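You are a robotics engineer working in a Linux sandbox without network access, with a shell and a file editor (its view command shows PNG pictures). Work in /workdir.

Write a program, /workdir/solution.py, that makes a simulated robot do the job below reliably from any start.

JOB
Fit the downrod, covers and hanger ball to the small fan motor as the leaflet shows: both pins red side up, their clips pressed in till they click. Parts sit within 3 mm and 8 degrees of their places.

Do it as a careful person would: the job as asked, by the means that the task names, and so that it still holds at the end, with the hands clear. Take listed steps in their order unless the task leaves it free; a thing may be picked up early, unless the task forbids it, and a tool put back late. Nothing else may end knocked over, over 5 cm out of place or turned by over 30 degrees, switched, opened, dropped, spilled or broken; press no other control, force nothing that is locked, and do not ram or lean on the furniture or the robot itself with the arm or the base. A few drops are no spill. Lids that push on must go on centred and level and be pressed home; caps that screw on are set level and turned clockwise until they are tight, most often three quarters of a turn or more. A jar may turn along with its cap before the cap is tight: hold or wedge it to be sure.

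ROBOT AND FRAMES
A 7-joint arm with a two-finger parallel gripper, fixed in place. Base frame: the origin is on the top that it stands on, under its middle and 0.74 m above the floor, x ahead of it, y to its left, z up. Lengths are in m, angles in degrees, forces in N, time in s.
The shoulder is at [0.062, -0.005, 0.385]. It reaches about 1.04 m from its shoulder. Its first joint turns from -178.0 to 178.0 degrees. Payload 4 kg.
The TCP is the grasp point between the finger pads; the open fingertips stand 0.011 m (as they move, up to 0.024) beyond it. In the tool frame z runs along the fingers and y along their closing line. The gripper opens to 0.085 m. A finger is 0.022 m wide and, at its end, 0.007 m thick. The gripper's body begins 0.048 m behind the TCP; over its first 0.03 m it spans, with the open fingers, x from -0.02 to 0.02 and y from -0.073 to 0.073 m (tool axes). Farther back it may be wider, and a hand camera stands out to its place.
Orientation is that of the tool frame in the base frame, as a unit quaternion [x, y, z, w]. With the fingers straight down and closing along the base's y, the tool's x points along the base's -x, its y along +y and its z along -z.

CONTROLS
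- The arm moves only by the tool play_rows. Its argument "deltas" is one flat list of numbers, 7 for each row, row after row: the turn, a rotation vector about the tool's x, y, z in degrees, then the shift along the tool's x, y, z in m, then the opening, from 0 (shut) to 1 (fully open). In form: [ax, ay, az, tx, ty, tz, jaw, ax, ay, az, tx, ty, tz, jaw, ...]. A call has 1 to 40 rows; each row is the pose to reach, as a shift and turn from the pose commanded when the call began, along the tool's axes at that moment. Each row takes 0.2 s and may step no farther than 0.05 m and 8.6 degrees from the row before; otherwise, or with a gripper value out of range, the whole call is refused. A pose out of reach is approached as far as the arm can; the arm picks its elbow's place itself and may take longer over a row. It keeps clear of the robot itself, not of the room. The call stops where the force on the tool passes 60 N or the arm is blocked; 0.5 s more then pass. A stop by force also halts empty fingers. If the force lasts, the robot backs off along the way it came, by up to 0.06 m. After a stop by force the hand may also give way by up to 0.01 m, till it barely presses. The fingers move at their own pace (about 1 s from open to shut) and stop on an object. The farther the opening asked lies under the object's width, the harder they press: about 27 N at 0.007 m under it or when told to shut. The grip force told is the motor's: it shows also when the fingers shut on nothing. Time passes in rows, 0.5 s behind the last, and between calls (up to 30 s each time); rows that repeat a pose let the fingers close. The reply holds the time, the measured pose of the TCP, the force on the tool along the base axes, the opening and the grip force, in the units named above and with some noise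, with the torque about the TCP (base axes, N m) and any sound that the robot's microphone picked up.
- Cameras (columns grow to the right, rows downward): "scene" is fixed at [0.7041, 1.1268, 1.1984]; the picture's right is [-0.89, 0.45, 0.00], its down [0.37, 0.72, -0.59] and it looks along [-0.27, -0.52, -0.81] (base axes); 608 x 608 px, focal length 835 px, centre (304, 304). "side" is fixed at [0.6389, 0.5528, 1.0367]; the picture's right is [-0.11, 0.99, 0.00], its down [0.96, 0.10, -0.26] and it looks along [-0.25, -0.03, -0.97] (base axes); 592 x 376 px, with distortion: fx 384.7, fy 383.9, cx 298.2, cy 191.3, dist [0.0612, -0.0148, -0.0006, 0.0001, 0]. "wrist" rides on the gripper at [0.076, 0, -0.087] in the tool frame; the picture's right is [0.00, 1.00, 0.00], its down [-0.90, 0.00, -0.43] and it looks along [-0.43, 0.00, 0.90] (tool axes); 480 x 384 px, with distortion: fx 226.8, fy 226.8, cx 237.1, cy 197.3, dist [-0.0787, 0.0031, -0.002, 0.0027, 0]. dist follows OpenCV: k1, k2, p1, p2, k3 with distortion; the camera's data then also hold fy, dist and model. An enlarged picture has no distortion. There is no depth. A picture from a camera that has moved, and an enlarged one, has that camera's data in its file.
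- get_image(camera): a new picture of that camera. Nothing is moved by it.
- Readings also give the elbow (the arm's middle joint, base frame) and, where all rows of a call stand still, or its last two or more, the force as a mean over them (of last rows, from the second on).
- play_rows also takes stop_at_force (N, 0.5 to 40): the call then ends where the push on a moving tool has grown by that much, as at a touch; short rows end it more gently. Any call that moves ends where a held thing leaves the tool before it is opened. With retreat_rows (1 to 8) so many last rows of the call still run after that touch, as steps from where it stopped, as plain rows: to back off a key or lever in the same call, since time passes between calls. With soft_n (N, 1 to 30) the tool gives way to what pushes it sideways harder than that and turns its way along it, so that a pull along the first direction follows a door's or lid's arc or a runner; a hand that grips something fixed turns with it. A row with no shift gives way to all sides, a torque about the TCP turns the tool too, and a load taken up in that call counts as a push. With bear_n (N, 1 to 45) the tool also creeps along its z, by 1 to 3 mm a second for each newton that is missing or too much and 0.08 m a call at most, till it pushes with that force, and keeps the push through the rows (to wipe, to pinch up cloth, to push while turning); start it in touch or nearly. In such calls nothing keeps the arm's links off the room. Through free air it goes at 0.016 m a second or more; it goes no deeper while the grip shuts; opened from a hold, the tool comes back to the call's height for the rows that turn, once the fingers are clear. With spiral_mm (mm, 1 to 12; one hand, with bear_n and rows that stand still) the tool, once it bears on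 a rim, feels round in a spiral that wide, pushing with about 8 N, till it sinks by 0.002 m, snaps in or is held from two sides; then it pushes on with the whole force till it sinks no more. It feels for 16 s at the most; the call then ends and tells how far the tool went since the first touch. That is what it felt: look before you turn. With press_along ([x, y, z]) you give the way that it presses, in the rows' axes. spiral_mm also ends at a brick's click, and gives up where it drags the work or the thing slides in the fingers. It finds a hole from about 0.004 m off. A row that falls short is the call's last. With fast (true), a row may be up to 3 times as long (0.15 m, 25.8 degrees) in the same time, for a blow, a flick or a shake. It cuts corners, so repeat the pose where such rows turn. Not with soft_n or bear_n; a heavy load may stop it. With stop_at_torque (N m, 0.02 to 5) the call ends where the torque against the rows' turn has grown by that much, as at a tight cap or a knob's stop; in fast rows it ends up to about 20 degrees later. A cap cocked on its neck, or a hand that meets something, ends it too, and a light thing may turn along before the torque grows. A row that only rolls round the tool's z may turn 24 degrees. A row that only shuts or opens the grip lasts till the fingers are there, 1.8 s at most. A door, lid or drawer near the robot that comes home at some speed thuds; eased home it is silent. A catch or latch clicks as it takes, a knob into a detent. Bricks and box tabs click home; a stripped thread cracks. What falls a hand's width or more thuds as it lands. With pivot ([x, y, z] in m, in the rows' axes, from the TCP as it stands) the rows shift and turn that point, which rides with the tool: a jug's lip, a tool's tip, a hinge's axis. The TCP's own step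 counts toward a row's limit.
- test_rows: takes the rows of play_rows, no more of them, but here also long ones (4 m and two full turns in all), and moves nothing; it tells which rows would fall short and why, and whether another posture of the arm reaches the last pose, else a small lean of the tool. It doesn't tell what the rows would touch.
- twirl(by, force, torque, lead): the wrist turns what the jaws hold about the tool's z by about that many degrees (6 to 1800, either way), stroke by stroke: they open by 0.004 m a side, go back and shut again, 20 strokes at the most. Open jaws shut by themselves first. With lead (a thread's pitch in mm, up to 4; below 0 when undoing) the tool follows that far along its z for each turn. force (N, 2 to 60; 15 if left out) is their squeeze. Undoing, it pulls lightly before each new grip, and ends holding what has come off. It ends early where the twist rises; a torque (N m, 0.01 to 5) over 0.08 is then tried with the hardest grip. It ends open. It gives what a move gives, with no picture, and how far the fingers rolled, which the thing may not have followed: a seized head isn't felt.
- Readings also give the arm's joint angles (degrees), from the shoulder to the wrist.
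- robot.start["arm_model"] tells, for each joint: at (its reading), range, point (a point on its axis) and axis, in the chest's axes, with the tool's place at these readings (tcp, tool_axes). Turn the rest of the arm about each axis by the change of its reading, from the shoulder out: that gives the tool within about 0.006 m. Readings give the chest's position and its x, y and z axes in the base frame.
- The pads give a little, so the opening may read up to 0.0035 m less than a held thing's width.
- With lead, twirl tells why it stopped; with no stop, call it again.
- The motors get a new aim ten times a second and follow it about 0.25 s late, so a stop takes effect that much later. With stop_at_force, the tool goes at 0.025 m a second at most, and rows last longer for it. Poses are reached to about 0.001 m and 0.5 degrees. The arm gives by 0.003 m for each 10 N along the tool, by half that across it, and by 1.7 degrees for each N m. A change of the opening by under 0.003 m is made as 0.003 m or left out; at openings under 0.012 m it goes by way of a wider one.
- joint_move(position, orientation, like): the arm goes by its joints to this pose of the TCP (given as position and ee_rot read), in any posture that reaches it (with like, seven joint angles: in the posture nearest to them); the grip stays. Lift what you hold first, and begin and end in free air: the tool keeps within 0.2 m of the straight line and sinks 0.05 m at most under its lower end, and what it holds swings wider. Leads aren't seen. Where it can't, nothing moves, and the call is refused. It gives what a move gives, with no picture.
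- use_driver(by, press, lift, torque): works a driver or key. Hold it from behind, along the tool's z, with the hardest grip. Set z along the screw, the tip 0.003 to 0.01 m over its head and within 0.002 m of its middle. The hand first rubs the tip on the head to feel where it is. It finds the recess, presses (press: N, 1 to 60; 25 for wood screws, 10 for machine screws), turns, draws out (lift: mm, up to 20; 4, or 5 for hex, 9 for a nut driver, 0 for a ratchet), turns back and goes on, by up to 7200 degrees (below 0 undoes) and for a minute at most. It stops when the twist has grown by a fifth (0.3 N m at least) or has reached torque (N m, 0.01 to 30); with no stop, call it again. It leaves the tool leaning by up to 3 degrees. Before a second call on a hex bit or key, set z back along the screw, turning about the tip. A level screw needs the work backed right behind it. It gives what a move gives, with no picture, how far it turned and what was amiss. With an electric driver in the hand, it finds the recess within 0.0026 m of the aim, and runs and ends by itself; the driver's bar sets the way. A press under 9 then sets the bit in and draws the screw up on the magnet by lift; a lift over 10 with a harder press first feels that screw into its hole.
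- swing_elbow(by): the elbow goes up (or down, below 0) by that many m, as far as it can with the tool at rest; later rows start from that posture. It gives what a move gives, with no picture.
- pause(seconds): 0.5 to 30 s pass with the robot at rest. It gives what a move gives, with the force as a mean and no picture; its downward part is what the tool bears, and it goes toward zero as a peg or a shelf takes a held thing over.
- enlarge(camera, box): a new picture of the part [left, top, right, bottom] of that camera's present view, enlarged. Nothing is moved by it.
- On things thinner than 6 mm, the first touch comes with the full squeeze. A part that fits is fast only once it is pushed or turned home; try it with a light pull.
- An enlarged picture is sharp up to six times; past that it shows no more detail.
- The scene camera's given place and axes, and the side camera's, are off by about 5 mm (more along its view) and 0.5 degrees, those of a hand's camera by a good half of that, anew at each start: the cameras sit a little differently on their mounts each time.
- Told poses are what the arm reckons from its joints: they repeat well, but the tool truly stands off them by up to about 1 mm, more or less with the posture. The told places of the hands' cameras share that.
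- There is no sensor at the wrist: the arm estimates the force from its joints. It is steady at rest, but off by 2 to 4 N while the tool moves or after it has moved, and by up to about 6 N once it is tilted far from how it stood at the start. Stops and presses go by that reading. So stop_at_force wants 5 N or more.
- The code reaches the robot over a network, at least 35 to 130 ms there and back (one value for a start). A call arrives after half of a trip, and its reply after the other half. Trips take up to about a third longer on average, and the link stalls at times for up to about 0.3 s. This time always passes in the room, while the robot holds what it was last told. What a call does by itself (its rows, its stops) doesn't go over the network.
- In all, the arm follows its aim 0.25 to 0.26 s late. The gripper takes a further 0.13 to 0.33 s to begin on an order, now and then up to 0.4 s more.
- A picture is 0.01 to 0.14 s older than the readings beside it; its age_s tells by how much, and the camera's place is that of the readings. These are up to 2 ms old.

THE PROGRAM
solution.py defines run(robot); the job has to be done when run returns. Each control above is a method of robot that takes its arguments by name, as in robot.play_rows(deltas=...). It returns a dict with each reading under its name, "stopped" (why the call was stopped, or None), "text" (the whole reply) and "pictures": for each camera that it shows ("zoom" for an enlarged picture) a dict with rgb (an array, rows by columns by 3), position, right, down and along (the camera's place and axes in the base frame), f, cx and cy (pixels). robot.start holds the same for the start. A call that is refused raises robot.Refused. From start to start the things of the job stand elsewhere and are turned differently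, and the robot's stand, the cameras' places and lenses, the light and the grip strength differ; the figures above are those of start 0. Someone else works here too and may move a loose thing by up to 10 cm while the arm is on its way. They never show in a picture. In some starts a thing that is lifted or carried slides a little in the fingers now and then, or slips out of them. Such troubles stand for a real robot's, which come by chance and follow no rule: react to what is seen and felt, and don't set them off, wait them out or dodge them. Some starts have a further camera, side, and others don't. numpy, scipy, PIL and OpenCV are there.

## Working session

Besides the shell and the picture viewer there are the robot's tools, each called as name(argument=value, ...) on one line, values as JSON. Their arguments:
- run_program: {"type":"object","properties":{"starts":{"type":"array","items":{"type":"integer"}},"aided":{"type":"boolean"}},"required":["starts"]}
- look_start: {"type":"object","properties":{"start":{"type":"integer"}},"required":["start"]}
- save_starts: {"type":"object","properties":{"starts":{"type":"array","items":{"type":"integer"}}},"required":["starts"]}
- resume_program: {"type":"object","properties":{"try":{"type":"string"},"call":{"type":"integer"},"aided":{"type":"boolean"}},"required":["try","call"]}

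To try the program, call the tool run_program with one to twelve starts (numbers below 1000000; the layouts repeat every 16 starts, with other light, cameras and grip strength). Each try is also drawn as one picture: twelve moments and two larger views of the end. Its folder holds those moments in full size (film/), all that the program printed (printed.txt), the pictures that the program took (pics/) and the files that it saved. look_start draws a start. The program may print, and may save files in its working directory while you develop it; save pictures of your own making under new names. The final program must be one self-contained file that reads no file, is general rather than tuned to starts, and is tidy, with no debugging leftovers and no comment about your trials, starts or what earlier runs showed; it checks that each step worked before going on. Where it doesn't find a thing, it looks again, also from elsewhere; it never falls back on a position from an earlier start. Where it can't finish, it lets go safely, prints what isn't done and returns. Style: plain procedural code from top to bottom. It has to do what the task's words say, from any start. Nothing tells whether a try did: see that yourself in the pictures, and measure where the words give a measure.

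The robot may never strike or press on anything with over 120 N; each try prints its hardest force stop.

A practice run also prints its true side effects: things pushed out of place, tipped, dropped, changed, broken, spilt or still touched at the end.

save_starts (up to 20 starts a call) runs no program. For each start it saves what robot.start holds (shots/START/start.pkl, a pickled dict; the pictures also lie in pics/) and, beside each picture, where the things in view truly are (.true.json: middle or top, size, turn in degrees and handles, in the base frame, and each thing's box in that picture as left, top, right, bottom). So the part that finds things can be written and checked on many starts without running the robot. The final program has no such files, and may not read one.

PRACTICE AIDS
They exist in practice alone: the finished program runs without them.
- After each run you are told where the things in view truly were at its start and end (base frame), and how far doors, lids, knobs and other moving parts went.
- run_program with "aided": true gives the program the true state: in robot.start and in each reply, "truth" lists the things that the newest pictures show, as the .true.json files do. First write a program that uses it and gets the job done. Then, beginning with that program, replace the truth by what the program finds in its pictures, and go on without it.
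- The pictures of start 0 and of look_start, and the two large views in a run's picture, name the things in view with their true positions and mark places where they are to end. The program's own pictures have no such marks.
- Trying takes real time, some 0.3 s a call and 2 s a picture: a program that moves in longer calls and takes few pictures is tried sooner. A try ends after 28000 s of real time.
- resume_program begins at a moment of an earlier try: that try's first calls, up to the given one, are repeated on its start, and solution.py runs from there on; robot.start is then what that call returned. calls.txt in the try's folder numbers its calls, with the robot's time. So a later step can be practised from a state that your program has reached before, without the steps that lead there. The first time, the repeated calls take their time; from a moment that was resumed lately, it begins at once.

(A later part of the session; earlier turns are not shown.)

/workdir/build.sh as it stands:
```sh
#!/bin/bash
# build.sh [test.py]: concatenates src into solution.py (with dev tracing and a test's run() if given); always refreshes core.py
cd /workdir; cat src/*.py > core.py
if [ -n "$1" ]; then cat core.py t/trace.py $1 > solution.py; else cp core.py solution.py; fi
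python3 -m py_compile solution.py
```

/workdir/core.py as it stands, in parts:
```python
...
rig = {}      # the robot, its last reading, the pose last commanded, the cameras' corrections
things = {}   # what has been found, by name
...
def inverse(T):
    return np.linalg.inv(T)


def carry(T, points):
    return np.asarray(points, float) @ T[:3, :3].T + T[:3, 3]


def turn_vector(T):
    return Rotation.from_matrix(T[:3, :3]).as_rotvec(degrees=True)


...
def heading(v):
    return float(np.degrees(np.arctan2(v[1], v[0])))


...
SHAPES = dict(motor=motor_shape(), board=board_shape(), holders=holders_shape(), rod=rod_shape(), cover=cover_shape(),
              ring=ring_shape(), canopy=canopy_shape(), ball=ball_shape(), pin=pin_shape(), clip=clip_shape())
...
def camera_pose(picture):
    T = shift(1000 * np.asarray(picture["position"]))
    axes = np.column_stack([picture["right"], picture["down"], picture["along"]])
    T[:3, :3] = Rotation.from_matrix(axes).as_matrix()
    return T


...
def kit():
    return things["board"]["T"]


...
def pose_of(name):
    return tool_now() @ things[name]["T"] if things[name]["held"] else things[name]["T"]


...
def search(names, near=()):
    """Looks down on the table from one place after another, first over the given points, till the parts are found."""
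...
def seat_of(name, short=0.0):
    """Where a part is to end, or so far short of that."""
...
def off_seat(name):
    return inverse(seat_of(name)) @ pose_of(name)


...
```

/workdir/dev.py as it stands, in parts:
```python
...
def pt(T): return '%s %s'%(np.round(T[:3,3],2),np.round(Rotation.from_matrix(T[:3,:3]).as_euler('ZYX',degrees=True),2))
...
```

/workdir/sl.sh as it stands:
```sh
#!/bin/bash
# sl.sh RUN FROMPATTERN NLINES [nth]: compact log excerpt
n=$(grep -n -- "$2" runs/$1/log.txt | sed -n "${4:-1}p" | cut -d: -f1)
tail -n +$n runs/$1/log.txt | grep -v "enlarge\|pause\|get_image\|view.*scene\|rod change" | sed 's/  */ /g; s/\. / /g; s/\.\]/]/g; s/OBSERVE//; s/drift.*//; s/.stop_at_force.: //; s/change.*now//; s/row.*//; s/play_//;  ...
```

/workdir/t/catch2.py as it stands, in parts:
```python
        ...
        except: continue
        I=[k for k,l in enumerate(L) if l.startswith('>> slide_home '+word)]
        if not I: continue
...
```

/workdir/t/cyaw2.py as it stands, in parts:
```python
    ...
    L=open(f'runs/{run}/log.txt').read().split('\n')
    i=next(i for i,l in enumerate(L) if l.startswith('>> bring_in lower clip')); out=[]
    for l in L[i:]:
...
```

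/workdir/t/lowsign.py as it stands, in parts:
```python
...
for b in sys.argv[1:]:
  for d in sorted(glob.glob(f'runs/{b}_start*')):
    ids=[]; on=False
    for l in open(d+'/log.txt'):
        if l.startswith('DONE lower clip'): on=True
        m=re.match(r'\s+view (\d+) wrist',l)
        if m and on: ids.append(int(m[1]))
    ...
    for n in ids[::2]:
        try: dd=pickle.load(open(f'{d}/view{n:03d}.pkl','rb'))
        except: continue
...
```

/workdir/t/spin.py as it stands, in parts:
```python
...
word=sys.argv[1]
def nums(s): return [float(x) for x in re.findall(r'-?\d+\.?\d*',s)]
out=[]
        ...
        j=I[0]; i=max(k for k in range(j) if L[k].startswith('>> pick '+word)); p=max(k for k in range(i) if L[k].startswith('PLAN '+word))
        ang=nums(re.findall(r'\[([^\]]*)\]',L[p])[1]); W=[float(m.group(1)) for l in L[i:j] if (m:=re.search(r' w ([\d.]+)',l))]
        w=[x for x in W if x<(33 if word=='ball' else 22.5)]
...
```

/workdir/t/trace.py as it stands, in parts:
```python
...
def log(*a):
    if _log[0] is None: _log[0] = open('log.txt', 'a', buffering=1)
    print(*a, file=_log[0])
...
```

```bash
cd /workdir; cat src/c_vision.py
```

```text
# ---------------------------------------------------------------- fitting outlines to pictures

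def doubt(body, spread, axes=np.eye(4)):
    """Takes the body's pose as known but for this spread along and about the axes, which are given in its own frame."""
    R, p = axes[:3, :3], axes[:3, 3]
    motions = np.block([[R, np.radians(np.cross(p, R.T)).T], [np.zeros((3, 3)), R]]) * spread
    body.update(prior=body["T"].copy(), trust=inverse(motions @ motions.T))
    if body["shape"] and body["shape"].get("plain"):
        body["trust"][5, 5] += 100   # nothing shows how it is turned about its axis
    return body


def estimate(T, spread, shape=None, held=False):
    """A pose that fitting may improve. That of a held thing is given in the tool frame."""
    return doubt(dict(T=T.copy(), shape=shape, held=held), spread)


def rely_on(body, slack):
    """Takes the last fit as what is known of the pose from now on, with some slack."""
    body.update(prior=body["T"].copy(), trust=inverse(body["scatter"] + np.diag(np.square(slack))))


def camera_pose(picture):
    T = shift(1000 * np.asarray(picture["position"]))
    axes = np.column_stack([picture["right"], picture["down"], picture["along"]])
    T[:3, :3] = Rotation.from_matrix(axes).as_matrix()
    return T


def make_view(picture, camera):
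    """An undistorted picture with all that is needed to project into it."""
    f, cx, cy = picture["f"], picture["cx"] - 0.5, picture["cy"] - 0.5
    rgb = np.ascontiguousarray(picture["rgb"], np.uint8)
    if picture.get("dist") is not None:
        lens = np.array([[f, 0, cx], [0, picture.get("fy", f), cy], [0, 0, 1]])
        rgb = cv2.undistort(rgb, lens, np.asarray(picture["dist"], float), None,
                            np.array([[f, 0, cx], [0, f, cy], [0, 0, 1]]))
    soft = cv2.GaussianBlur(np.sqrt(rgb.astype(np.float32) + 8), (0, 0), 0.8)
    gx, gy = (cv2.Scharr(soft, -1, i, 1 - i) / 32 for i in (1, 0))
    told, drift = camera_pose(picture), rig["drift"].copy()
    drift[:3, 3] *= 1.5 / max(np.linalg.norm(drift[:3, 3]), 1.5)   # the arm's reckoning is never farther off
    return dict(camera=camera, rgb=rgb, gx=gx, gy=gy, f=f, centre=np.array([cx, cy]), told=told,
                grain=max(0.03, 2.5 * float(np.percentile(np.linalg.norm(gx, axis=2), 40))),
                lens=rig["lens"][camera], drift=estimate(drift, [0.7] * 3 + [0.1] * 3), links=links(rig["joints"], 14),
                tool=told @ inverse(rig["mount"]) if camera == "wrist" else rig["tool"].copy(), width=rig["width"])


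def true_tool(view):
    """Where the tool stood; the drift is what the arm's own reckoning is off by."""
    return view["tool"] @ view["drift"]["T"]


def eye_pose(view):
    return (true_tool(view) @ rig["mount"] if view["camera"] == "wrist" else view["told"]) @ view["lens"]["T"]


def project(view, points):
    local = carry(inverse(eye_pose(view)), points)
    return view["f"] * local[..., :2] / np.maximum(local[..., 2:], 1.0) + view["centre"]


def on_plane(view, pixels, height):
    """Where the rays through these pixels meet a level plane."""
    eye = eye_pose(view)
    flat = (np.asarray(pixels, float) - view["centre"]) / view["f"]
    rays = flat @ eye[:3, :2].T + eye[:3, 2]
    return eye[:3, 3] + rays * (height - eye[2, 3]) / np.minimum(rays[..., 2:], -1e-3)


def in_picture(view, pixels, border=2):
    rows, columns = view["rgb"].shape[:2]
    return np.all((pixels >= border) & (pixels <= np.array([columns, rows]) - 1 - border), axis=-1)


def sample(image, pixels):
    """Bilinear samples at a two-dimensional array of pixels."""
    return cv2.remap(image, pixels.astype(np.float32), None, cv2.INTER_LINEAR)


def placed(body, view):
    return true_tool(view) @ body["T"] if body["held"] else body["T"]


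def hidden(points, eye, shape, T):
    """Which points a shape standing at T hides from the eye."""
    back = inverse(T)
    points = carry(back, points)
    sight = carry(back, eye) - points
    rays = unit(sight)
    middle, radius = shape["bound"]
    nearest = np.sum((middle - points) * rays, axis=1)
    half = np.sqrt(np.maximum(radius ** 2 + nearest ** 2 - np.sum((middle - points) ** 2, axis=1), 0))
    first, last = np.maximum(nearest - half, 0.5), np.minimum(nearest + half, np.linalg.norm(sight, axis=1) - 25)
    meets = np.flatnonzero((half > 0) & (last > first))
    steps = first[meets, None] + (last - first)[meets, None] * np.linspace(0, 1, 70) ** 1.3
    covered = np.zeros(len(points), bool)
    covered[meets] = shape["solid"](points[meets, None] + steps[..., None] * rays[meets, None]).any(axis=1)
    return covered


def in_sight(view, points, bodies):
    """The indices of the points that lie in the picture and that neither the robot nor these bodies hide."""
    eye = eye_pose(view)[:3, 3]
    seen = np.flatnonzero(in_picture(view, project(view, points)))
    if view["camera"] == "scene":
        off_ray = np.cross(unit(points[seen] - eye)[:, None], view["links"] - eye)
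        nearer = np.linalg.norm(view["links"] - eye, axis=1) < np.linalg.norm(points[seen] - eye, axis=1)[:, None]
        seen = seen[~np.any(nearer & (np.linalg.norm(off_ray, axis=2) < 50), axis=1)]
        seen = seen[~hidden(points[seen], eye, STAND, np.eye(4))]
    hand = hand_shape(view["width"] if view["width"] > 3 else -2)   # nothing is made out through a mere slit
    for shape, pose in [(b["shape"], placed(b, view)) for b in bodies] + [(hand, true_tool(view))]:
        seen = seen[~hidden(points[seen], eye, shape, pose)]
    return seen


def outline(view, body, others=()):
    """Points and tangents, in the body's frame, of the edges that the view should show."""
    T = placed(body, view)
    points, tangents = edges_from(body["shape"], carry(inverse(T), eye_pose(view)[:3, 3]))
    seen = in_sight(view, carry(T, points), [body] + [other for other in others if other is not body])
    return points[seen], tangents[seen]


def pixels_and_normals(view, body, points, tangents):
    T = placed(body, view)
    pixels = project(view, carry(T, points))
    along = unit(project(view, carry(T, points + 0.1 * tangents)) - pixels)
    return pixels, along[:, ::-1] * [1, -1]


def pixels_per_mm(view, body):
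    return view["f"] / np.linalg.norm(carry(placed(body, view), body["shape"]["bound"][0]) - eye_pose(view)[:3, 3])


def sides(view, body):
    """How many pixels beside the outline its edges lie: a wire has two."""
    half = WIRE / 2 * pixels_per_mm(view, body)
    return (-half, half) if "wire" in body["shape"] else (0.0,)


def edge_strength(view, pixels, normals, offsets):
    """Contrast across the outline, at these offsets along each normal, in units of the picture's grain."""
    total = 0
    for aside in (-1.2, 0, 1.2):
        spots = (pixels + aside * normals[:, ::-1] * [-1, 1])[:, None] + offsets[:, None] * normals[:, None]
        total = total + sample(view["gx"], spots) * normals[:, :1, None] + sample(view["gy"], spots) * normals[:, 1:, None]
    return np.linalg.norm(total, axis=2) / (3 * view["grain"])


def nearest_edges(view, body, pixels, normals, reach):
    """For each outline point the offset of the likeliest edge within reach, and how clear it is (0 to 1)."""
    offsets, halves = np.arange(-np.ceil(reach) - 1, np.ceil(reach) + 2), sides(view, body)
    strength = np.prod([edge_strength(view, pixels, normals, offsets + h) for h in halves], axis=0) ** (1 / len(halves))
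    before, here, after = strength[:, :-2], strength[:, 1:-1], strength[:, 2:]
    clear = np.where((here >= before) & (here > after), here ** 2 / (here ** 2 + 2.5), 0)
    best = np.argmax(clear * here ** 0.3 * np.exp(-(offsets[1:-1] / reach) ** 2), axis=1)
    a, b, c, clear = (v[np.arange(len(best)), best] for v in (before, here, after, clear))
    return offsets[1:-1][best] + np.clip((c - a) / np.maximum(4 * b - 2 * a - 2 * c, 1e-6), -0.5, 0.5), clear


def support(view, body, others=(), reach=1.6):
    """The share of the body's outline in sight that lies on edges of the picture, and the share that is in sight."""
    points, tangents = outline(view, body, others)
    if len(points) < 12:
        return 0.0, 0.0
    offsets, clear = nearest_edges(view, body, *pixels_and_normals(view, body, points, tangents), reach)
    return float(np.mean(clear * (np.abs(offsets) <= reach))), min(1.0, len(points) / len(body["shape"]["lines"]))


def edge_maps(view):
    """For twelve directions, how clearly an edge crosses each near every pixel."""
    if "maps" not in view:
        xx, xy, yy = (np.sum(view[a] * view[b], axis=2) for a, b in (("gx", "gx"), ("gx", "gy"), ("gy", "gy")))
        energy = xx + yy
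        sharp = energy / (energy + 0.6 * cv2.dilate(energy, np.ones((3, 3))) + 5 * view["grain"] ** 2) / (energy + 1e-9)
        view["maps"] = []
        for a in np.arange(12) * np.pi / 12:
            c, s = float(np.cos(a)), float(np.sin(a))
            along = c * c * xx + 2 * c * s * xy + s * s * yy
            response = 1.6 * sharp * along * (along / (energy + 1e-9)) ** 4
            view["maps"].append(cv2.GaussianBlur(cv2.dilate(response, np.ones((2, 2))), (0, 0), 1.0))
    return view["maps"]


def colour_maps(view):
    """How well every pixel matches each of the parts' colours."""
    if "colours" not in view:
        r, g, b = np.moveaxis(cv2.GaussianBlur(view["rgb"].astype(np.float32) + 4, (0, 0), 0.8), -1, 0)

        def between(value, none, full):
            return np.clip((value - none) / (full - none), 0, 1)

        grey = between(g / b, 1.48, 1.34) * between(r / g, 0.8, 0.9) * between(r / g, 1.25, 1.15)
        black = between(g, 150, 105) * between(g - r, 12, 6) * between(r - b, 40, 25)
        view["colours"] = dict(grey=grey, other=1 - grey, white=grey * between(g, 60, 110), black=black,
                               red=between(r / g, 1.25, 1.7) * between((g - b) / np.maximum(r - b, 1), 0.46, 0.34),
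                               brass=between(g / b, 1.6, 2.1) * between(r / g, 0.95, 1.05))
    return view["colours"]


def patches(part, T, eye):
    """The colours and points by which a part standing at T is known from the eye."""
    sight = unit(carry(inverse(T), eye))
    return [(colour, carry(T, points)) for colour, points, facing in PAINT[part] if facing is None or sight @ facing > 0.3]


def slide(maps, pixels, reach):
    """The mean of each map at its pixel, for every shift of the pixels by up to reach."""
    side = 2 * reach + 1
    total = np.zeros((side, side), np.float32)
    for image, (u, v) in zip(maps, (np.floor(pixels + 1).astype(int) - reach).tolist()):
        window = image[max(v, 0):max(v + side, 0), max(u, 0):max(u + side, 0)]
        if window.size:
            total[max(-v, 0):max(-v, 0) + window.shape[0], max(-u, 0):max(-u, 0) + window.shape[1]] += window
    return total / max(len(pixels), 1)


def shift_scores(view, body, pixels, normals, reach):
    """How well an outline lies on the edges when shifted by each step up to reach pixels."""
    maps = [edge_maps(view)[k] for k in np.round(np.arctan2(normals[:, 1], normals[:, 0]) / np.pi * 12).astype(int) % 12]
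    return np.mean([slide(maps, pixels + half * normals, reach) for half in sides(view, body)], axis=0)


def best_shift(view, body, pixels, normals, reach):
    reach = int(np.ceil(reach))
    score = shift_scores(view, body, pixels, normals, reach)
    steps = np.arange(-reach, reach + 1) / reach
    row, column = np.unravel_index(np.argmax(score * (1 - 0.1 * (steps ** 2 + steps[:, None] ** 2))), score.shape)
    return np.array([column - reach, row - reach], float)


def solve(matches, unknowns, tolerance):
    """Moves the unknown poses so that the matched outline points fall on their edges."""
    where = {id(u): slice(6 * i, 6 * i + 6) for i, u in enumerate(unknowns)}
    for _ in range(3):
        errors = [inverse(u["prior"]) @ u["T"] for u in unknowns]
        H = block_diag(*[u["trust"] for u in unknowns])
        g = H @ np.concatenate([np.r_[E[:3, 3], turn_vector(E)] for E in errors])
        for view, body, points, normals, targets, clear in matches:
            T = inverse(eye_pose(view)) @ placed(body, view)
            local = carry(T, points)
            flat = local[:, :2] / local[:, 2:]
            miss = np.sum((view["f"] * flat + view["centre"] - targets) * normals, axis=1)
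            pull = view["f"] / local[:, 2:] * np.c_[normals, -np.sum(flat * normals, axis=1)]
            J = np.zeros((len(points), len(g)))
            to_tool = inverse(true_tool(view)) @ eye_pose(view)
            drifts = int(body["held"]) - int(view["camera"] == "wrist")
            for u, way, at in ((body, pull @ T[:3, :3], points), (view["lens"], -pull, local),
                               (view["drift"], drifts * pull @ to_tool[:3, :3].T, carry(to_tool, local))):
                if id(u) in where:
                    J[:, where[id(u)]] = np.c_[way, np.radians(np.cross(at, way))]
            noise = 0.3 ** 2 + (0.1 * pixels_per_mm(view, body)) ** 2
            weight = clear / (1 + (miss / tolerance) ** 2) ** 2 * 16 / (len(points) + 40) / noise
            H += J.T @ (J * weight[:, None])
            g += J.T @ (miss * weight)
        scatter = inverse(H)
        step = -scatter @ g
        for u in unknowns:
            part = where[id(u)]
            u.update(T=u["T"] @ shift(step[part][:3]) @ turn(step[part][3:]), scatter=scatter[part, part])


def fit(pairs, unknowns, search=0.0, others=(), reaches=(9, 6, 4, 2.5, 2)):
    """Fits the unknowns to pairs of a view and a body, after a coarse search over so many mm.

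    Returns each pair's support and share in sight."""
    for step, reach in enumerate(([None] if search else []) + list(reaches)):
        if step % 2 == 0 or search and step == 1:
            outlines = [(view, body, *outline(view, body, others)) for view, body in pairs]
        matches = []
        for view, body, points, tangents in outlines:
            if len(points) >= 12:
                pixels, normals = pixels_and_normals(view, body, points, tangents)
                if reach is None:
                    jump, clear = best_shift(view, body, pixels, normals, search * pixels_per_mm(view, body)), 0.5
                else:
                    offsets, clear = nearest_edges(view, body, pixels, normals, reach)
                    jump = offsets[:, None] * normals
                matches.append((view, body, points, normals, pixels + jump, clear))
        solve(matches, unknowns, 0.7 * (reach or 1e3))
    return np.array([support(view, body, others) for view, body in pairs])
```

```bash
cd /workdir; cat dev.py | head -60; cat > t/entry.py <<'EOF'
# where each look puts the pin's notch relative to the hole, for the hand's actual pose after the first stroke: t.entry WORD BATCH...
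import sys,glob,re,pickle,core
from dev import *
word=sys.argv[1].replace('_',' ')
def nums(s): return [float(x) for x in re.findall(r'-?\d+\.?\d*',s)]
def load(d,n): return pickle.load(open(f'{d}/view{n:03d}.pkl','rb'))
for b in sys.argv[2:]:
    for d in sorted(glob.glob(f'runs/{b}_start*')):
        try: L=open(d+'/log.txt').read().split('\n')
        except: continue
        I=[k for k,l in enumerate(L) if l.startswith('>> slide_home '+word)]
        if not I: continue
        i=I[0]; J=[k for k in range(i) if L[k].startswith('>> bring_in '+word)]
        if not J: continue
        looks=[];last=None;seq=[];first=None
        for k in range(J[-1],len(L)):
            l=L[k]
            if k>i and ((l.startswith('>>') and 'slide_home' not in l) or l.startswith('TROUBLE')): break
            m=re.search(r'view (\d+) wrist',l)
            if m:
                last=int(m.group(1))
                if k>i and first is None: first=last
            if l.startswith('OBSERVE') and "['"+word in l:
                sh=nums(l[l.index('[['):l.index(']]')])
                if k<i: looks.append((last,sh[3]))
            if k>i and l.strip().startswith(word+' change'): seq.append(round(nums(re.findall(r'\[([^\]]*)\]',l)[4])[0]))
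        if first is None: continue
        tool=load(d,first)['tool']; out=[];ys=[];yw=[]
        for n,share in looks:
            v=load(d,n+2); things.clear()
            for nm,(T,h) in v['things'].items(): things[nm]=dict(T=T,held=h,shape=SHAPES[nm.split()[-1]])
            rig.update(tool=tool,drift=v['drift'])
            D=off_seat(word); p=carry(D,-36*X); out.append('%.1f%s'%(p[2],'*' if share>0.35 else '')); ys.append('%.1f'%p[1]); yw.append('%.1f'%heading(D[:3,0]))
        print(d[5:].replace('_start',' '),'z',' '.join(out),'| y',' '.join(ys),'| yaw',' '.join(yw),seq[:5],len(seq))
EOF
./build.sh; python3 -m t.entry upper_pin 033 026 019
```

```text
import json,numpy as np,cv2
from PIL import Image
def load(path):
    c=json.load(open(path[:-4]+'.json')); c={k:(np.array(v) if isinstance(v,list) else v) for k,v in c.items()}
    c['rgb']=np.array(Image.open(path).convert('RGB')); return c
def pr(c,P):
    d=np.array(P)-c['position']; z=d@c['along']
    return np.stack([c['f']*(d@c['right'])/z+c['cx']-.5,c['f']*(d@c['down'])/z+c['cy']-.5],-1)
def rect(c,O,ex,ey,xr,yr,res=0.1,grid=5,shift=(0,0)):
    """rectified picture on a plane, mm grid"""
    xs=np.arange(xr[0],xr[1],res); ys=np.arange(yr[1],yr[0],-res)
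    X,Y=np.meshgrid(xs,ys); P=np.array(O)+(X[...,None]*np.array(ex)+Y[...,None]*np.array(ey))/1000
    uv=(pr(c,P)+shift).astype(np.float32); im=cv2.remap(c['rgb'],uv[...,0],uv[...,1],cv2.INTER_CUBIC)
    ov=im.copy()
    for x in range(int(np.ceil(xr[0]/grid))*grid,int(xr[1]),grid):
        u=int(round((x-xr[0])/res)); cv2.line(ov,(u,0),(u,len(ys)),(0,255,255),1); 
    for y in range(int(np.ceil(yr[0]/grid))*grid,int(yr[1]),grid):
        v=int(round((yr[1]-y)/res)); cv2.line(ov,(0,v),(len(xs),v),(0,255,255),1)
    im=cv2.addWeighted(im,.75,ov,.25,0)
    for x in range(int(np.ceil(xr[0]/grid))*grid,int(xr[1]),grid): cv2.putText(im,str(x),(int((x-xr[0])/res)+1,10),0,.35,(255,0,255))
    for y in range(int(np.ceil(yr[0]/grid))*grid,int(yr[1]),grid): cv2.putText(im,str(y),(0,int((yr[1]-y)/res)-1),0,.35,(255,0,255))
    return im
def tile(ims,cols,out):
    h=max(i.shape[0] for i in ims);w=max(i.shape[1] for i in ims)
    W=np.zeros((h*((len(ims)+cols-1)//cols),w*cols,3),np.uint8)
    for k,i in enumerate(ims): W[(k//cols)*h:(k//cols)*h+i.shape[0],(k%cols)*w:(k%cols)*w+i.shape[1]]=i
    Image.fromarray(W).save(out)
import pickle,core
from core import *
np.set_printoptions(precision=2,suppress=True,linewidth=200)
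def lenses(): return dict(wrist=estimate(np.eye(4),[3,3,4,.3,.3,.3]),scene=estimate(np.eye(4),[5,5,10,.5,.5,.5]))
def view(run,n,lens=None):
    d=pickle.load(open(f'runs/{run}/view{n:03d}.pkl','rb')); p=d['picture']; p['rgb']=cv2.imdecode(p['rgb'],1)
    if lens is None:
        lens=lenses()
        for k in lens: lens[k]['T']=d['lens'][k]
    if 'arm' not in rig: set_up(types.SimpleNamespace(start=pickle.load(open('shots/0/start.pkl','rb'))))
    if 'arm' in d: rig['arm']=d['arm']
    rig['joints']=d['joints'] if 'joints' in d else (postures(d['tool'],np.zeros(7)) or [np.zeros(7)])[0]
    rig.update(tool=d['tool'],width=d['width'],mount=d['mount'],lens=lens,drift=d.get('drift',np.eye(4)))
    v=make_view(p,d['camera']); v.update(id=n,things=d['things'],truth=d['truth'],call=d['call'],reading=d['tool']); return v
def draw(v,bodies=(),scale=1,others=(),text='',crop=None):
    im=cv2.resize(v['rgb'],None,fx=scale,fy=scale,interpolation=cv2.INTER_CUBIC if scale>1 else cv2.INTER_AREA)
    for b in bodies:
        P,T=outline(v,b,[o for o in others if o is not b])
        for u in (project(v,carry(placed(b,v),P))+.5)*scale-.5: im[min(int(round(u[1])),im.shape[0]-1),min(int(round(u[0])),im.shape[1]-1)]=(255,0,255)
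    if crop: im=np.ascontiguousarray(im[int(crop[1]*scale):int(crop[3]*scale),int(crop[0]*scale):int(crop[2]*scale)])
    cv2.putText(im,f"{v.get('id','')} {text}",(2,12),0,.45,(0,255,255)); return im
def pt(T): return '%s %s'%(np.round(T[:3,3],2),np.round(Rotation.from_matrix(T[:3,:3]).as_euler('ZYX',degrees=True),2))
from scipy.spatial import cKDTree
from scipy.optimize import least_squares
def refine(pairs,unknowns,par,rebuild,reaches=(6,4,3,2),others=(),psig=2.0):
    """joint fit of poses and shape parameters; rebuild(par) resets the bodies' shapes"""
    keys=list(par); p00=np.array([par[k] for k in keys],float)
    for reach in reaches:
        rebuild(par); obs=[]; pairs=[(v,b) for v,b in pairs if len(outline(v,b,[o for o in others if o is not b])[0])>3]
        for v,b in pairs:
            P,T=outline(v,b,[o for o in others if o is not b]); px,n=pixels_and_normals(v,b,P,T); o,c=nearest_edges(v,px,n,reach)
            obs.append((P,T,px+o[:,None]*n,n,np.sqrt(c)))
        T0=[u['T'].copy() for u in unknowns]; last=[None]
033 236 z -0.8* -0.7* -0.6* | y 0.9 0.9 0.9 | yaw -0.3 -0.3 -0.3 [38, 30, 22, 16, 6] 6
033 237 z -0.4* -0.7 -0.5 0.6 | y -0.2 -0.1 -0.5 -0.3 | yaw 0.9 0.5 0.5 0.3 [37, 37, 36, 36, 36] 14
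033 239 z 0.1* 0.3 -0.8 -0.5 | y 0.2 0.5 0.7 0.5 | yaw -0.2 -0.2 -0.1 -0.1 [41, 41, 34, 35, 35] 12
033 240 z -0.0* -0.1 -0.0 -0.4 | y 0.1 -0.0 -0.0 -0.2 | yaw -0.0 0.1 -0.2 0.1 [38, 30, 23, 14, 7] 6
033 241 z 0.8* 0.6* 0.8* | y -1.4 -1.5 -1.4 | yaw 0.2 0.2 0.2 [39, 31, 23, 15, 6] 6
033 242 z 0.2* 0.1* 0.1* | y -1.5 -1.6 -1.6 | yaw -0.1 0.0 0.0 [38, 30, 21, 13, 5] 6
033 243 z -0.5* -0.5* -0.5* | y 0.3 0.2 0.4 | yaw 0.0 0.0 0.1 [38, 30, 22, 14, 6] 6
033 244 z -1.4* -1.1* -1.2* -0.8* -0.1* | y 1.2 1.0 1.1 0.5 -0.2 | yaw -0.0 -0.0 -0.0 -0.0 0.0 [48, 44, 34, 19, 14] 8
033 245 z -0.5* -0.3* 0.2* | y -0.7 -0.7 -1.3 | yaw 0.3 0.2 0.1 [38, 30, 23, 15, 7] 6
033 246 z -0.8* -0.7 -0.5 0.1 | y 0.5 0.6 0.8 0.9 | yaw 0.2 0.2 0.1 0.2 [37, 35, 35, 35, 35] 16
033 247 z 1.2* -2.6 0.1 -0.7 | y -1.0 1.7 0.6 1.1 | yaw 0.1 -0.1 -0.2 -0.4 [40, 41, 41, 42, 39] 6
026 188 z -0.6* -0.6* -0.5* | y 0.4 0.6 0.3 | yaw 1.2 1.3 1.3 [39, 30, 23, 15, 7] 6
026 189 z -0.6 -1.5 -0.8 | y -1.0 -0.9 -1.4 | yaw -2.4 -2.5 -2.4 [39, 36, 28, 21, 18] 7
026 190 z 0.4* 0.4* 0.2* | y -0.2 -0.1 0.1 | yaw -0.5 -0.5 -0.5 [38, 35, 26, 18, 10] 7
026 191 z 0.6 -1.2 0.3 | y -0.7 -0.8 -2.0 | yaw -5.3 -5.1 -5.0 [45, 37, 36, 36, 36] 20
026 192 z -0.1* 0.2* -0.1* | y -0.9 -0.7 -0.7 | yaw 1.4 1.4 1.4 [39, 31, 23, 15, 7] 6
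026 193 z -0.2* -0.7* -0.9* | y 0.5 0.6 1.4 | yaw 3.6 3.7 3.7 [38, 36, 28, 20, 12] 7
026 194 z -0.1 -0.4 0.1 | y 1.5 1.4 1.3 | yaw 0.4 0.5 0.5 [41, 36, 28, 20, 11] 8
026 195 z -0.7* -0.6* -0.8* | y 1.2 1.0 1.3 | yaw -1.6 -1.5 -1.6 [38, 31, 24, 16, 7] 6
026 196 z 0.6 -0.3 -0.2 | y -2.2 -2.2 -2.2 | yaw -1.2 -1.5 -1.9 [39, 29, 21, 12, 5] 6
026 197 z 0.3 0.5 0.3 | y -0.3 -0.3 -1.5 | yaw 0.8 0.7 1.0 [41, 36, 31, 27, 15] 8
026 198 z -0.4 -0.1 -0.0 | y 0.2 -0.8 -0.1 | yaw -3.0 -2.9 -3.0 [42, 35, 34, 35, 29] 12
019 154 z 0.5* 0.6* 0.9* | y 0.5 0.6 0.4 | yaw 1.1 1.1 1.1 [39, 31, 23, 14, 6] 6
019 155 z 0.3* 0.2* 0.1* | y -1.2 -1.2 -1.1 | yaw -2.7 -2.5 -2.4 [39, 31, 23, 15, 6] 6
019 157 z 0.1 0.4 0.7 | y -1.7 -1.9 -1.9 | yaw -4.2 -4.2 -4.0 [38, 30, 22, 14, 6] 6
019 158 z 0.0* -0.0* -0.1* | y 0.3 0.4 0.3 | yaw 1.0 1.0 1.0 [38, 30, 21, 13, 4] 6
019 160 z -0.2* -0.0* 0.1* | y 0.7 0.5 0.4 | yaw 0.1 0.2 0.2 [38, 31, 23, 14, 6] 6
019 162 z 0.2* 0.2* -0.0* | y -1.0 -1.3 -1.2 | yaw -1.0 -0.9 -0.9 [38, 30, 22, 15, 6] 6
019 164 z -1.1 -1.0 -1.5 | y -0.9 -1.1 -0.8 | yaw -0.7 -0.4 -0.6 [38, 32, 20, 13, 6] 6
019 167 z 0.8 0.7 0.7 | y -1.8 -1.6 -1.6 | yaw -5.1 -5.1 -5.1 [40, 33, 30, 23, 15] 7
019 169 z 0.2* 0.3* 0.3* | y -0.6 -1.1 -0.9 | yaw -2.0 -2.0 -2.0 [38, 30, 22, 14, 6] 6
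019 172 z 0.3* 0.3* 0.2* | y 2.1 2.0 1.9 | yaw 1.0 1.0 1.1 [38, 30, 22, 14, 6] 6
```

```bash
cd /workdir; ./sl.sh 033_start242 "bring_in upper pin" 75 | grep -v "view\|enlar\|pause" | cut -c1-190
```

```text
>> bring_in upper pin
 #503  t 787.4 [-156.4 -54.5 339.5] [-99.6 5.2 179.2] F [0.9 1.6 -1] w 12.0 
 #504 joint t 791.9 [84.3 -1.4 339.8] [178.9 -0.8 179.9] F [0 -0.1 -1] w 12.0 [-15 20 1 95 -1 64 15]
 #505  t 793.5 [84.9 -2.2 248.6] [178.9 -0.8 179.9] F [0.3 -1 -0.4] w 12.0 
 v212 ok ['ball'] [] 0.95 [[0.97, 0.76], [0.92, 1.0]]  ball  [-0.3 -0.2 194.8] [-1.2 -0.1 -0] misfit [-0.2 0.7 0.2]
>> show_pin upper pin
 v215 ok ['upper pin', 'ball', 'rod'] [] 0.90 [[0.91, 1.0], [0.9, 0.94]]  upper pin  [74 -0.6 227.6] [-1.1 0.1 1.2] misfit [58.2 1.6 1.2]
 ball  [-0.3 -0.2 194.7] [-1.2 0.1 0.1] misfit [-0.3 0.4 0.2]
 #511  {8} t 798.6 [77.2 -2.9 248] [178.7 -0.8 -178.7] F [2.4 -0.7 -1.7] w 12.0 
 v217 ok ['upper pin', 'ball', 'rod'] [] 0.93 [[0.93, 1.0], [0.92, 0.88]]  upper pin  [66.8 -1.7 227.2] [-1.3 0.2 -0.2] misfit [50.8 0.5 0.3]
 ball  [-0.1 -0.1 194.7] [-1.2 0.1 0] misfit [-0.3 0.1 0.1]
 #515  {8} t 801.5 [75 -2.3 247.2] [178.7 -0.4 -179] F [1.3 0.5 0.2] w 12.0 
 v219 ok ['upper pin', 'ball', 'rod'] [] 0.91 [[0.94, 1.0], [0.88, 0.84]]  upper pin  [64.8 -1 226.1] [-1.3 -0.2 0.4] misfit [48.6 0.8 0.4]
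 ball  [0.1 -0.1 194.7] [-1.2 0.1 0] misfit [-0.3 0.3 0.1]
 #519  {8} t 805.6 [72.2 -2.5 248.2] [178.7 -0.8 -178.7] F [1.1 -0.1 -0.3] w 12.0 
>> slide_home upper pin
 #520  {7.0} t 807.4 [64.3 -2.6 247.8] [178.7 -0.8 -178.7] F [1.5 -1.5 -0.1] w 12.0 
 v221 ok ['ball'] [] 0.93 [[0.92, 0.76], [0.94, 1.0]]  ball  [-0 -0.2 194.7] [-1.2 0.1 0] misfit [-0.3 0.1 0.1]
 v223 ok ['upper pin', 'ball', 'rod'] [] 0.89 [[0.93, 0.87], [0.84, 0.65]]  upper pin  [53.9 -1.6 226.6] [-1.4 0.3 0.3] misfit [37.8 0.3 0.4]
 ball  [0.1 -0.1 194.6] [-1.2 -0 0.1] misfit [-0.4 0.6 0.1]
 #526  {7.0} t 813.0 [56.2 -2.4 247.7] [178.7 -0.8 -178.7] F [0.9 0.5 1.2] w 12.0 
 v225 ok ['ball'] [] 0.87 [[0.83, 1.0], [0.91, 1.0]]  ball  [0.1 -0.1 194.6] [-1.2 -0 0.1] misfit [-0.4 0.7 0.1]
 v227 ok ['upper pin', 'ball', 'rod'] [] 0.87 [[0.93, 0.86], [0.82, 0.58]]  upper pin  [46 -1.2 226.6] [-1.6 0.1 -0.5] misfit [29.8 0.2 0.6]
 ball  [0.3 0.1 194.6] [-1.1 -0.2 0.1] misfit [-0.4 1.9 0.3]
 #532  {7.0} t 818.1 [48 -2.7 247.9] [178.7 -0.8 -178.7] F [1.2 0 -1.9] w 12.0 
 v229 ok ['ball'] [] 0.87 [[0.82, 1.0], [0.91, 1.0]]  ball  [0.8 -0.2 194.6] [-1.1 -0.2 0.1] misfit [-0.4 2.2 0.3]
 v231 ok ['upper pin', 'ball', 'rod'] [] 0.85 [[0.93, 0.86], [0.76, 0.51]]  upper pin  [37.7 -1.3 226.8] [-1.6 0.7 -0.8] misfit [20.9 0.4 1.1]
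 ball  [0.9 -0.1 194.5] [-0.6 -0.1 0.3] misfit [-0.4 2.2 0.7]
 #538  {7.0} t 822.7 [40.2 -2.3 247.9] [178.7 -0.8 -178.7] F [1.5 0.6 0.9] w 12.0 
 v233 ok ['ball'] [] 0.90 [[0.86, 1.0], [0.93, 1.0]]  ball  [0.7 -0 194.5] [-0.6 -0.1 0.3] misfit [-0.4 2.2 0.7]
 v235 ok ['upper pin', 'ball', 'rod'] [] 0.87 [[0.92, 0.65], [0.82, 0.4]]  upper pin  [29.3 -1.1 226.9] [-1.7 0.7 -0.5] misfit [12.7 0.5 1]
 ball  [0.7 0 194.5] [-0.6 -0.2 0.3] misfit [-0.4 2.3 0.7]
 #544  {7.0} t 827.3 [32.4 -2.4 247.7] [178.7 -0.8 -178.7] F [-0.2 0.2 -0.7] w 12.0 
 v237 ok ['ball'] [] 0.90 [[0.86, 1.0], [0.94, 1.0]]  ball  [0.9 0.2 194.5] [-0.6 -0.2 0.3] misfit [-0.4 2.5 0.7]
 v239 ok ['upper pin', 'ball', 'rod'] [] 0.88 [[0.9, 0.53], [0.86, 0.37]]  upper pin  [22 -0.8 226.5] [-1.4 0.1 0.1] misfit [5.1 0.3 0.2]
 ball  [1 0.1 194.5] [-0.6 -0.2 0.3] misfit [-0.5 2.5 0.8]
 #550  {7.0} t 831.7 [25.6 -1.9 247.7] [178.6 -0.8 -178.7] F [3 -0.2 0.9] w 12.0 
 v241 ok ['ball'] [] 0.90 [[0.86, 0.99], [0.93, 1.0]]  ball  [-0.5 0 194.5] [-0.6 -0.2 0.3] misfit [-0.5 1.6 0.8]
 v243 ok ['upper pin', 'ball', 'rod'] [] 0.90 [[0.9, 0.49], [0.89, 0.3]]  upper pin  [15.3 -0.6 226.5] [-1.5 -0.2 0.3] misfit [0.1 0.2 0.4]
 ball  [-0.4 0.2 194.4] [-0.6 -0.6 0.4] misfit [-0.6 2.8 1]
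>> let_go upper pin
 #556  t 835.7 [25.6 -2 247.6] [178.7 -0.8 -178.7] F [2.9 -0.3 1] w 24.1 
 #557  t 838.2 [48 -6 292.5] [178.7 -0.9 -178.7] F [1.1 1.4 -1.2] w 24.1 
```

```bash
cd /workdir; cat > /tmp/dbg.py <<'EOF'
from dev import *
d='runs/033_start242'
def load(d,n): return pickle.load(open(f'{d}/view{n:03d}.pkl','rb'))
for n in (216,218,220,222,224):
    v=load(d,n); things.clear()
    for nm,(T,h) in v['things'].items(): things[nm]=dict(T=T,held=h,shape=SHAPES[nm.split()[-1]])
    rig.update(tool=v['tool'],drift=v['drift'])
    K=inverse(kit())
    print(n,v['camera'],'tool',pt(K@v['tool']),'drift',pt(v['drift']),'pin',pt(K@pose_of('upper pin')),'seat',pt(K@seat_of('upper pin')),'motor',pt(K@things['motor']['T']), 'ball',pt(K@things['ball']['T']))
EOF
cp /tmp/dbg.py t/dbg.py; python3 -m t.dbg
```

```text
216 scene tool [ 84.87  -0.82 248.68] [178.96  -0.8  179.85] drift [-0.16 -0.01  0.45] [-0.01 -0.07  0.01] pin [ 74.2   -0.56 226.39] [-1.15 -0.02  0.12] seat [ 15.61  -0.56 226.81] [-1.29  0.    0.01] motor [-0.95 -0.31 -0.  ] [-1.29  0.    0.01] ball [ -0.3   -0.21 194.82] [-1.23 -0.14 -0.03]
218 scene tool [ 77.5   -1.41 248.39] [ 178.62   -0.87 -178.73] drift [-0.35  0.04 -0.09] [-0.04 -0.13  0.01] pin [ 66.62  -1.65 227.37] [-1.41  0.13 -0.19] seat [ 15.8   -0.55 226.7 ] [-1.29  0.    0.01] motor [-0.95 -0.31 -0.  ] [-1.29  0.    0.01] ball [ -0.27  -0.16 194.7 ] [-1.18  0.14  0.06]
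220 scene tool [ 75.35  -0.86 247.34] [ 178.64   -0.45 -179.02] drift [-0.48 -0.    0.07] [-0.06 -0.19  0.  ] pin [ 64.77  -1.04 226.07] [-1.31 -0.22  0.1 ] seat [ 15.95  -0.5  226.69] [-1.29  0.    0.01] motor [-0.95 -0.31 -0.  ] [-1.29  0.    0.01] ball [ -0.11  -0.12 194.69] [-1.19  0.11  0.05]
222 scene tool [ 64.63  -1.46 247.51] [ 178.64   -0.85 -178.76] drift [-0.49  0.04  0.08] [-0.08 -0.22 -0.  ] pin [ 53.89  -1.69 226.31] [-1.31  0.18  0.11] seat [ 16.14  -0.46 226.65] [-1.29  0.    0.01] motor [-0.95 -0.31 -0.  ] [-1.29  0.    0.01] ball [  0.1   -0.07 194.65] [-1.2   0.08  0.04]
224 scene tool [ 64.63  -1.46 247.51] [ 178.64   -0.85 -178.76] drift [-0.61  0.11  0.04] [-0.08 -0.22 -0.  ] pin [ 54.01  -1.62 226.34] [-1.31  0.18  0.11] seat [ 16.01  -0.58 226.65] [-1.29  0.    0.01] motor [-1.08 -0.43 -0.  ] [-1.29  0.    0.01] ball [ -0.03  -0.19 194.65] [-1.2   0.08  0.04]
```

```bash
cd /workdir; cat > t/dbg.py <<'EOF'
from dev import *
import glob,sys
def load(d,n): return pickle.load(open(f'{d}/view{n:03d}.pkl','rb'))
for d in sorted(glob.glob('runs/033_start*')):
    out=[]
    for n in range(20,230,1):
        try: v=load(d,n)
        except: break
        if v['camera']!='wrist': continue
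        p=v['picture']; told=camera_pose(p)@inverse(v['mount']); D=inverse(v['tool'])@told
        out.append(np.r_[D[:3,3],turn_vector(D)])
    out=np.array(out); print(d[5:],'mean',out.mean(0),'std',out.std(0))
EOF
python3 -m t.dbg
```

```text
033_start236 mean [-0.64 -0.31 -0.22 -0.03  0.01 -0.02] std [0.47 0.43 0.24 0.05 0.04 0.04]
033_start237 mean [-0.67  0.01 -0.01  0.07  0.05  0.  ] std [0.46 0.27 0.22 0.07 0.05 0.04]
033_start238 mean [ 0.44 -0.3   0.13  0.    0.    0.  ] std [0.41 0.35 0.17 0.05 0.04 0.04]
033_start239 mean [ 0.15 -0.33 -0.11  0.01 -0.04 -0.01] std [0.26 0.32 0.18 0.06 0.05 0.05]
033_start240 mean [-0.07 -0.56 -0.27  0.05 -0.09  0.  ] std [0.37 0.43 0.21 0.07 0.08 0.05]
033_start241 mean [ 0.36 -0.73  0.21  0.01  0.12  0.02] std [0.49 0.47 0.26 0.06 0.09 0.05]
033_start242 mean [-0.06  0.74 -0.17 -0.03  0.02  0.  ] std [0.35 0.53 0.24 0.05 0.05 0.05]
033_start243 mean [-0.28  0.64 -0.34 -0.07 -0.12  0.01] std [0.32 0.38 0.22 0.07 0.08 0.05]
033_start244 mean [-0.21 -0.5  -0.12  0.03 -0.04  0.  ] std [0.35 0.42 0.19 0.05 0.05 0.04]
033_start245 mean [-0.43 -0.78 -0.43 -0.03 -0.08  0.01] std [0.4  0.44 0.27 0.05 0.06 0.04]
033_start246 mean [-0.2   0.71  0.04  0.01 -0.02  0.  ] std [0.31 0.41 0.17 0.04 0.04 0.04]
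033_start247 mean [-0.48  0.79 -0.01 -0.01 -0.05 -0.02] std [0.45 0.53 0.23 0.05 0.04 0.04]
```

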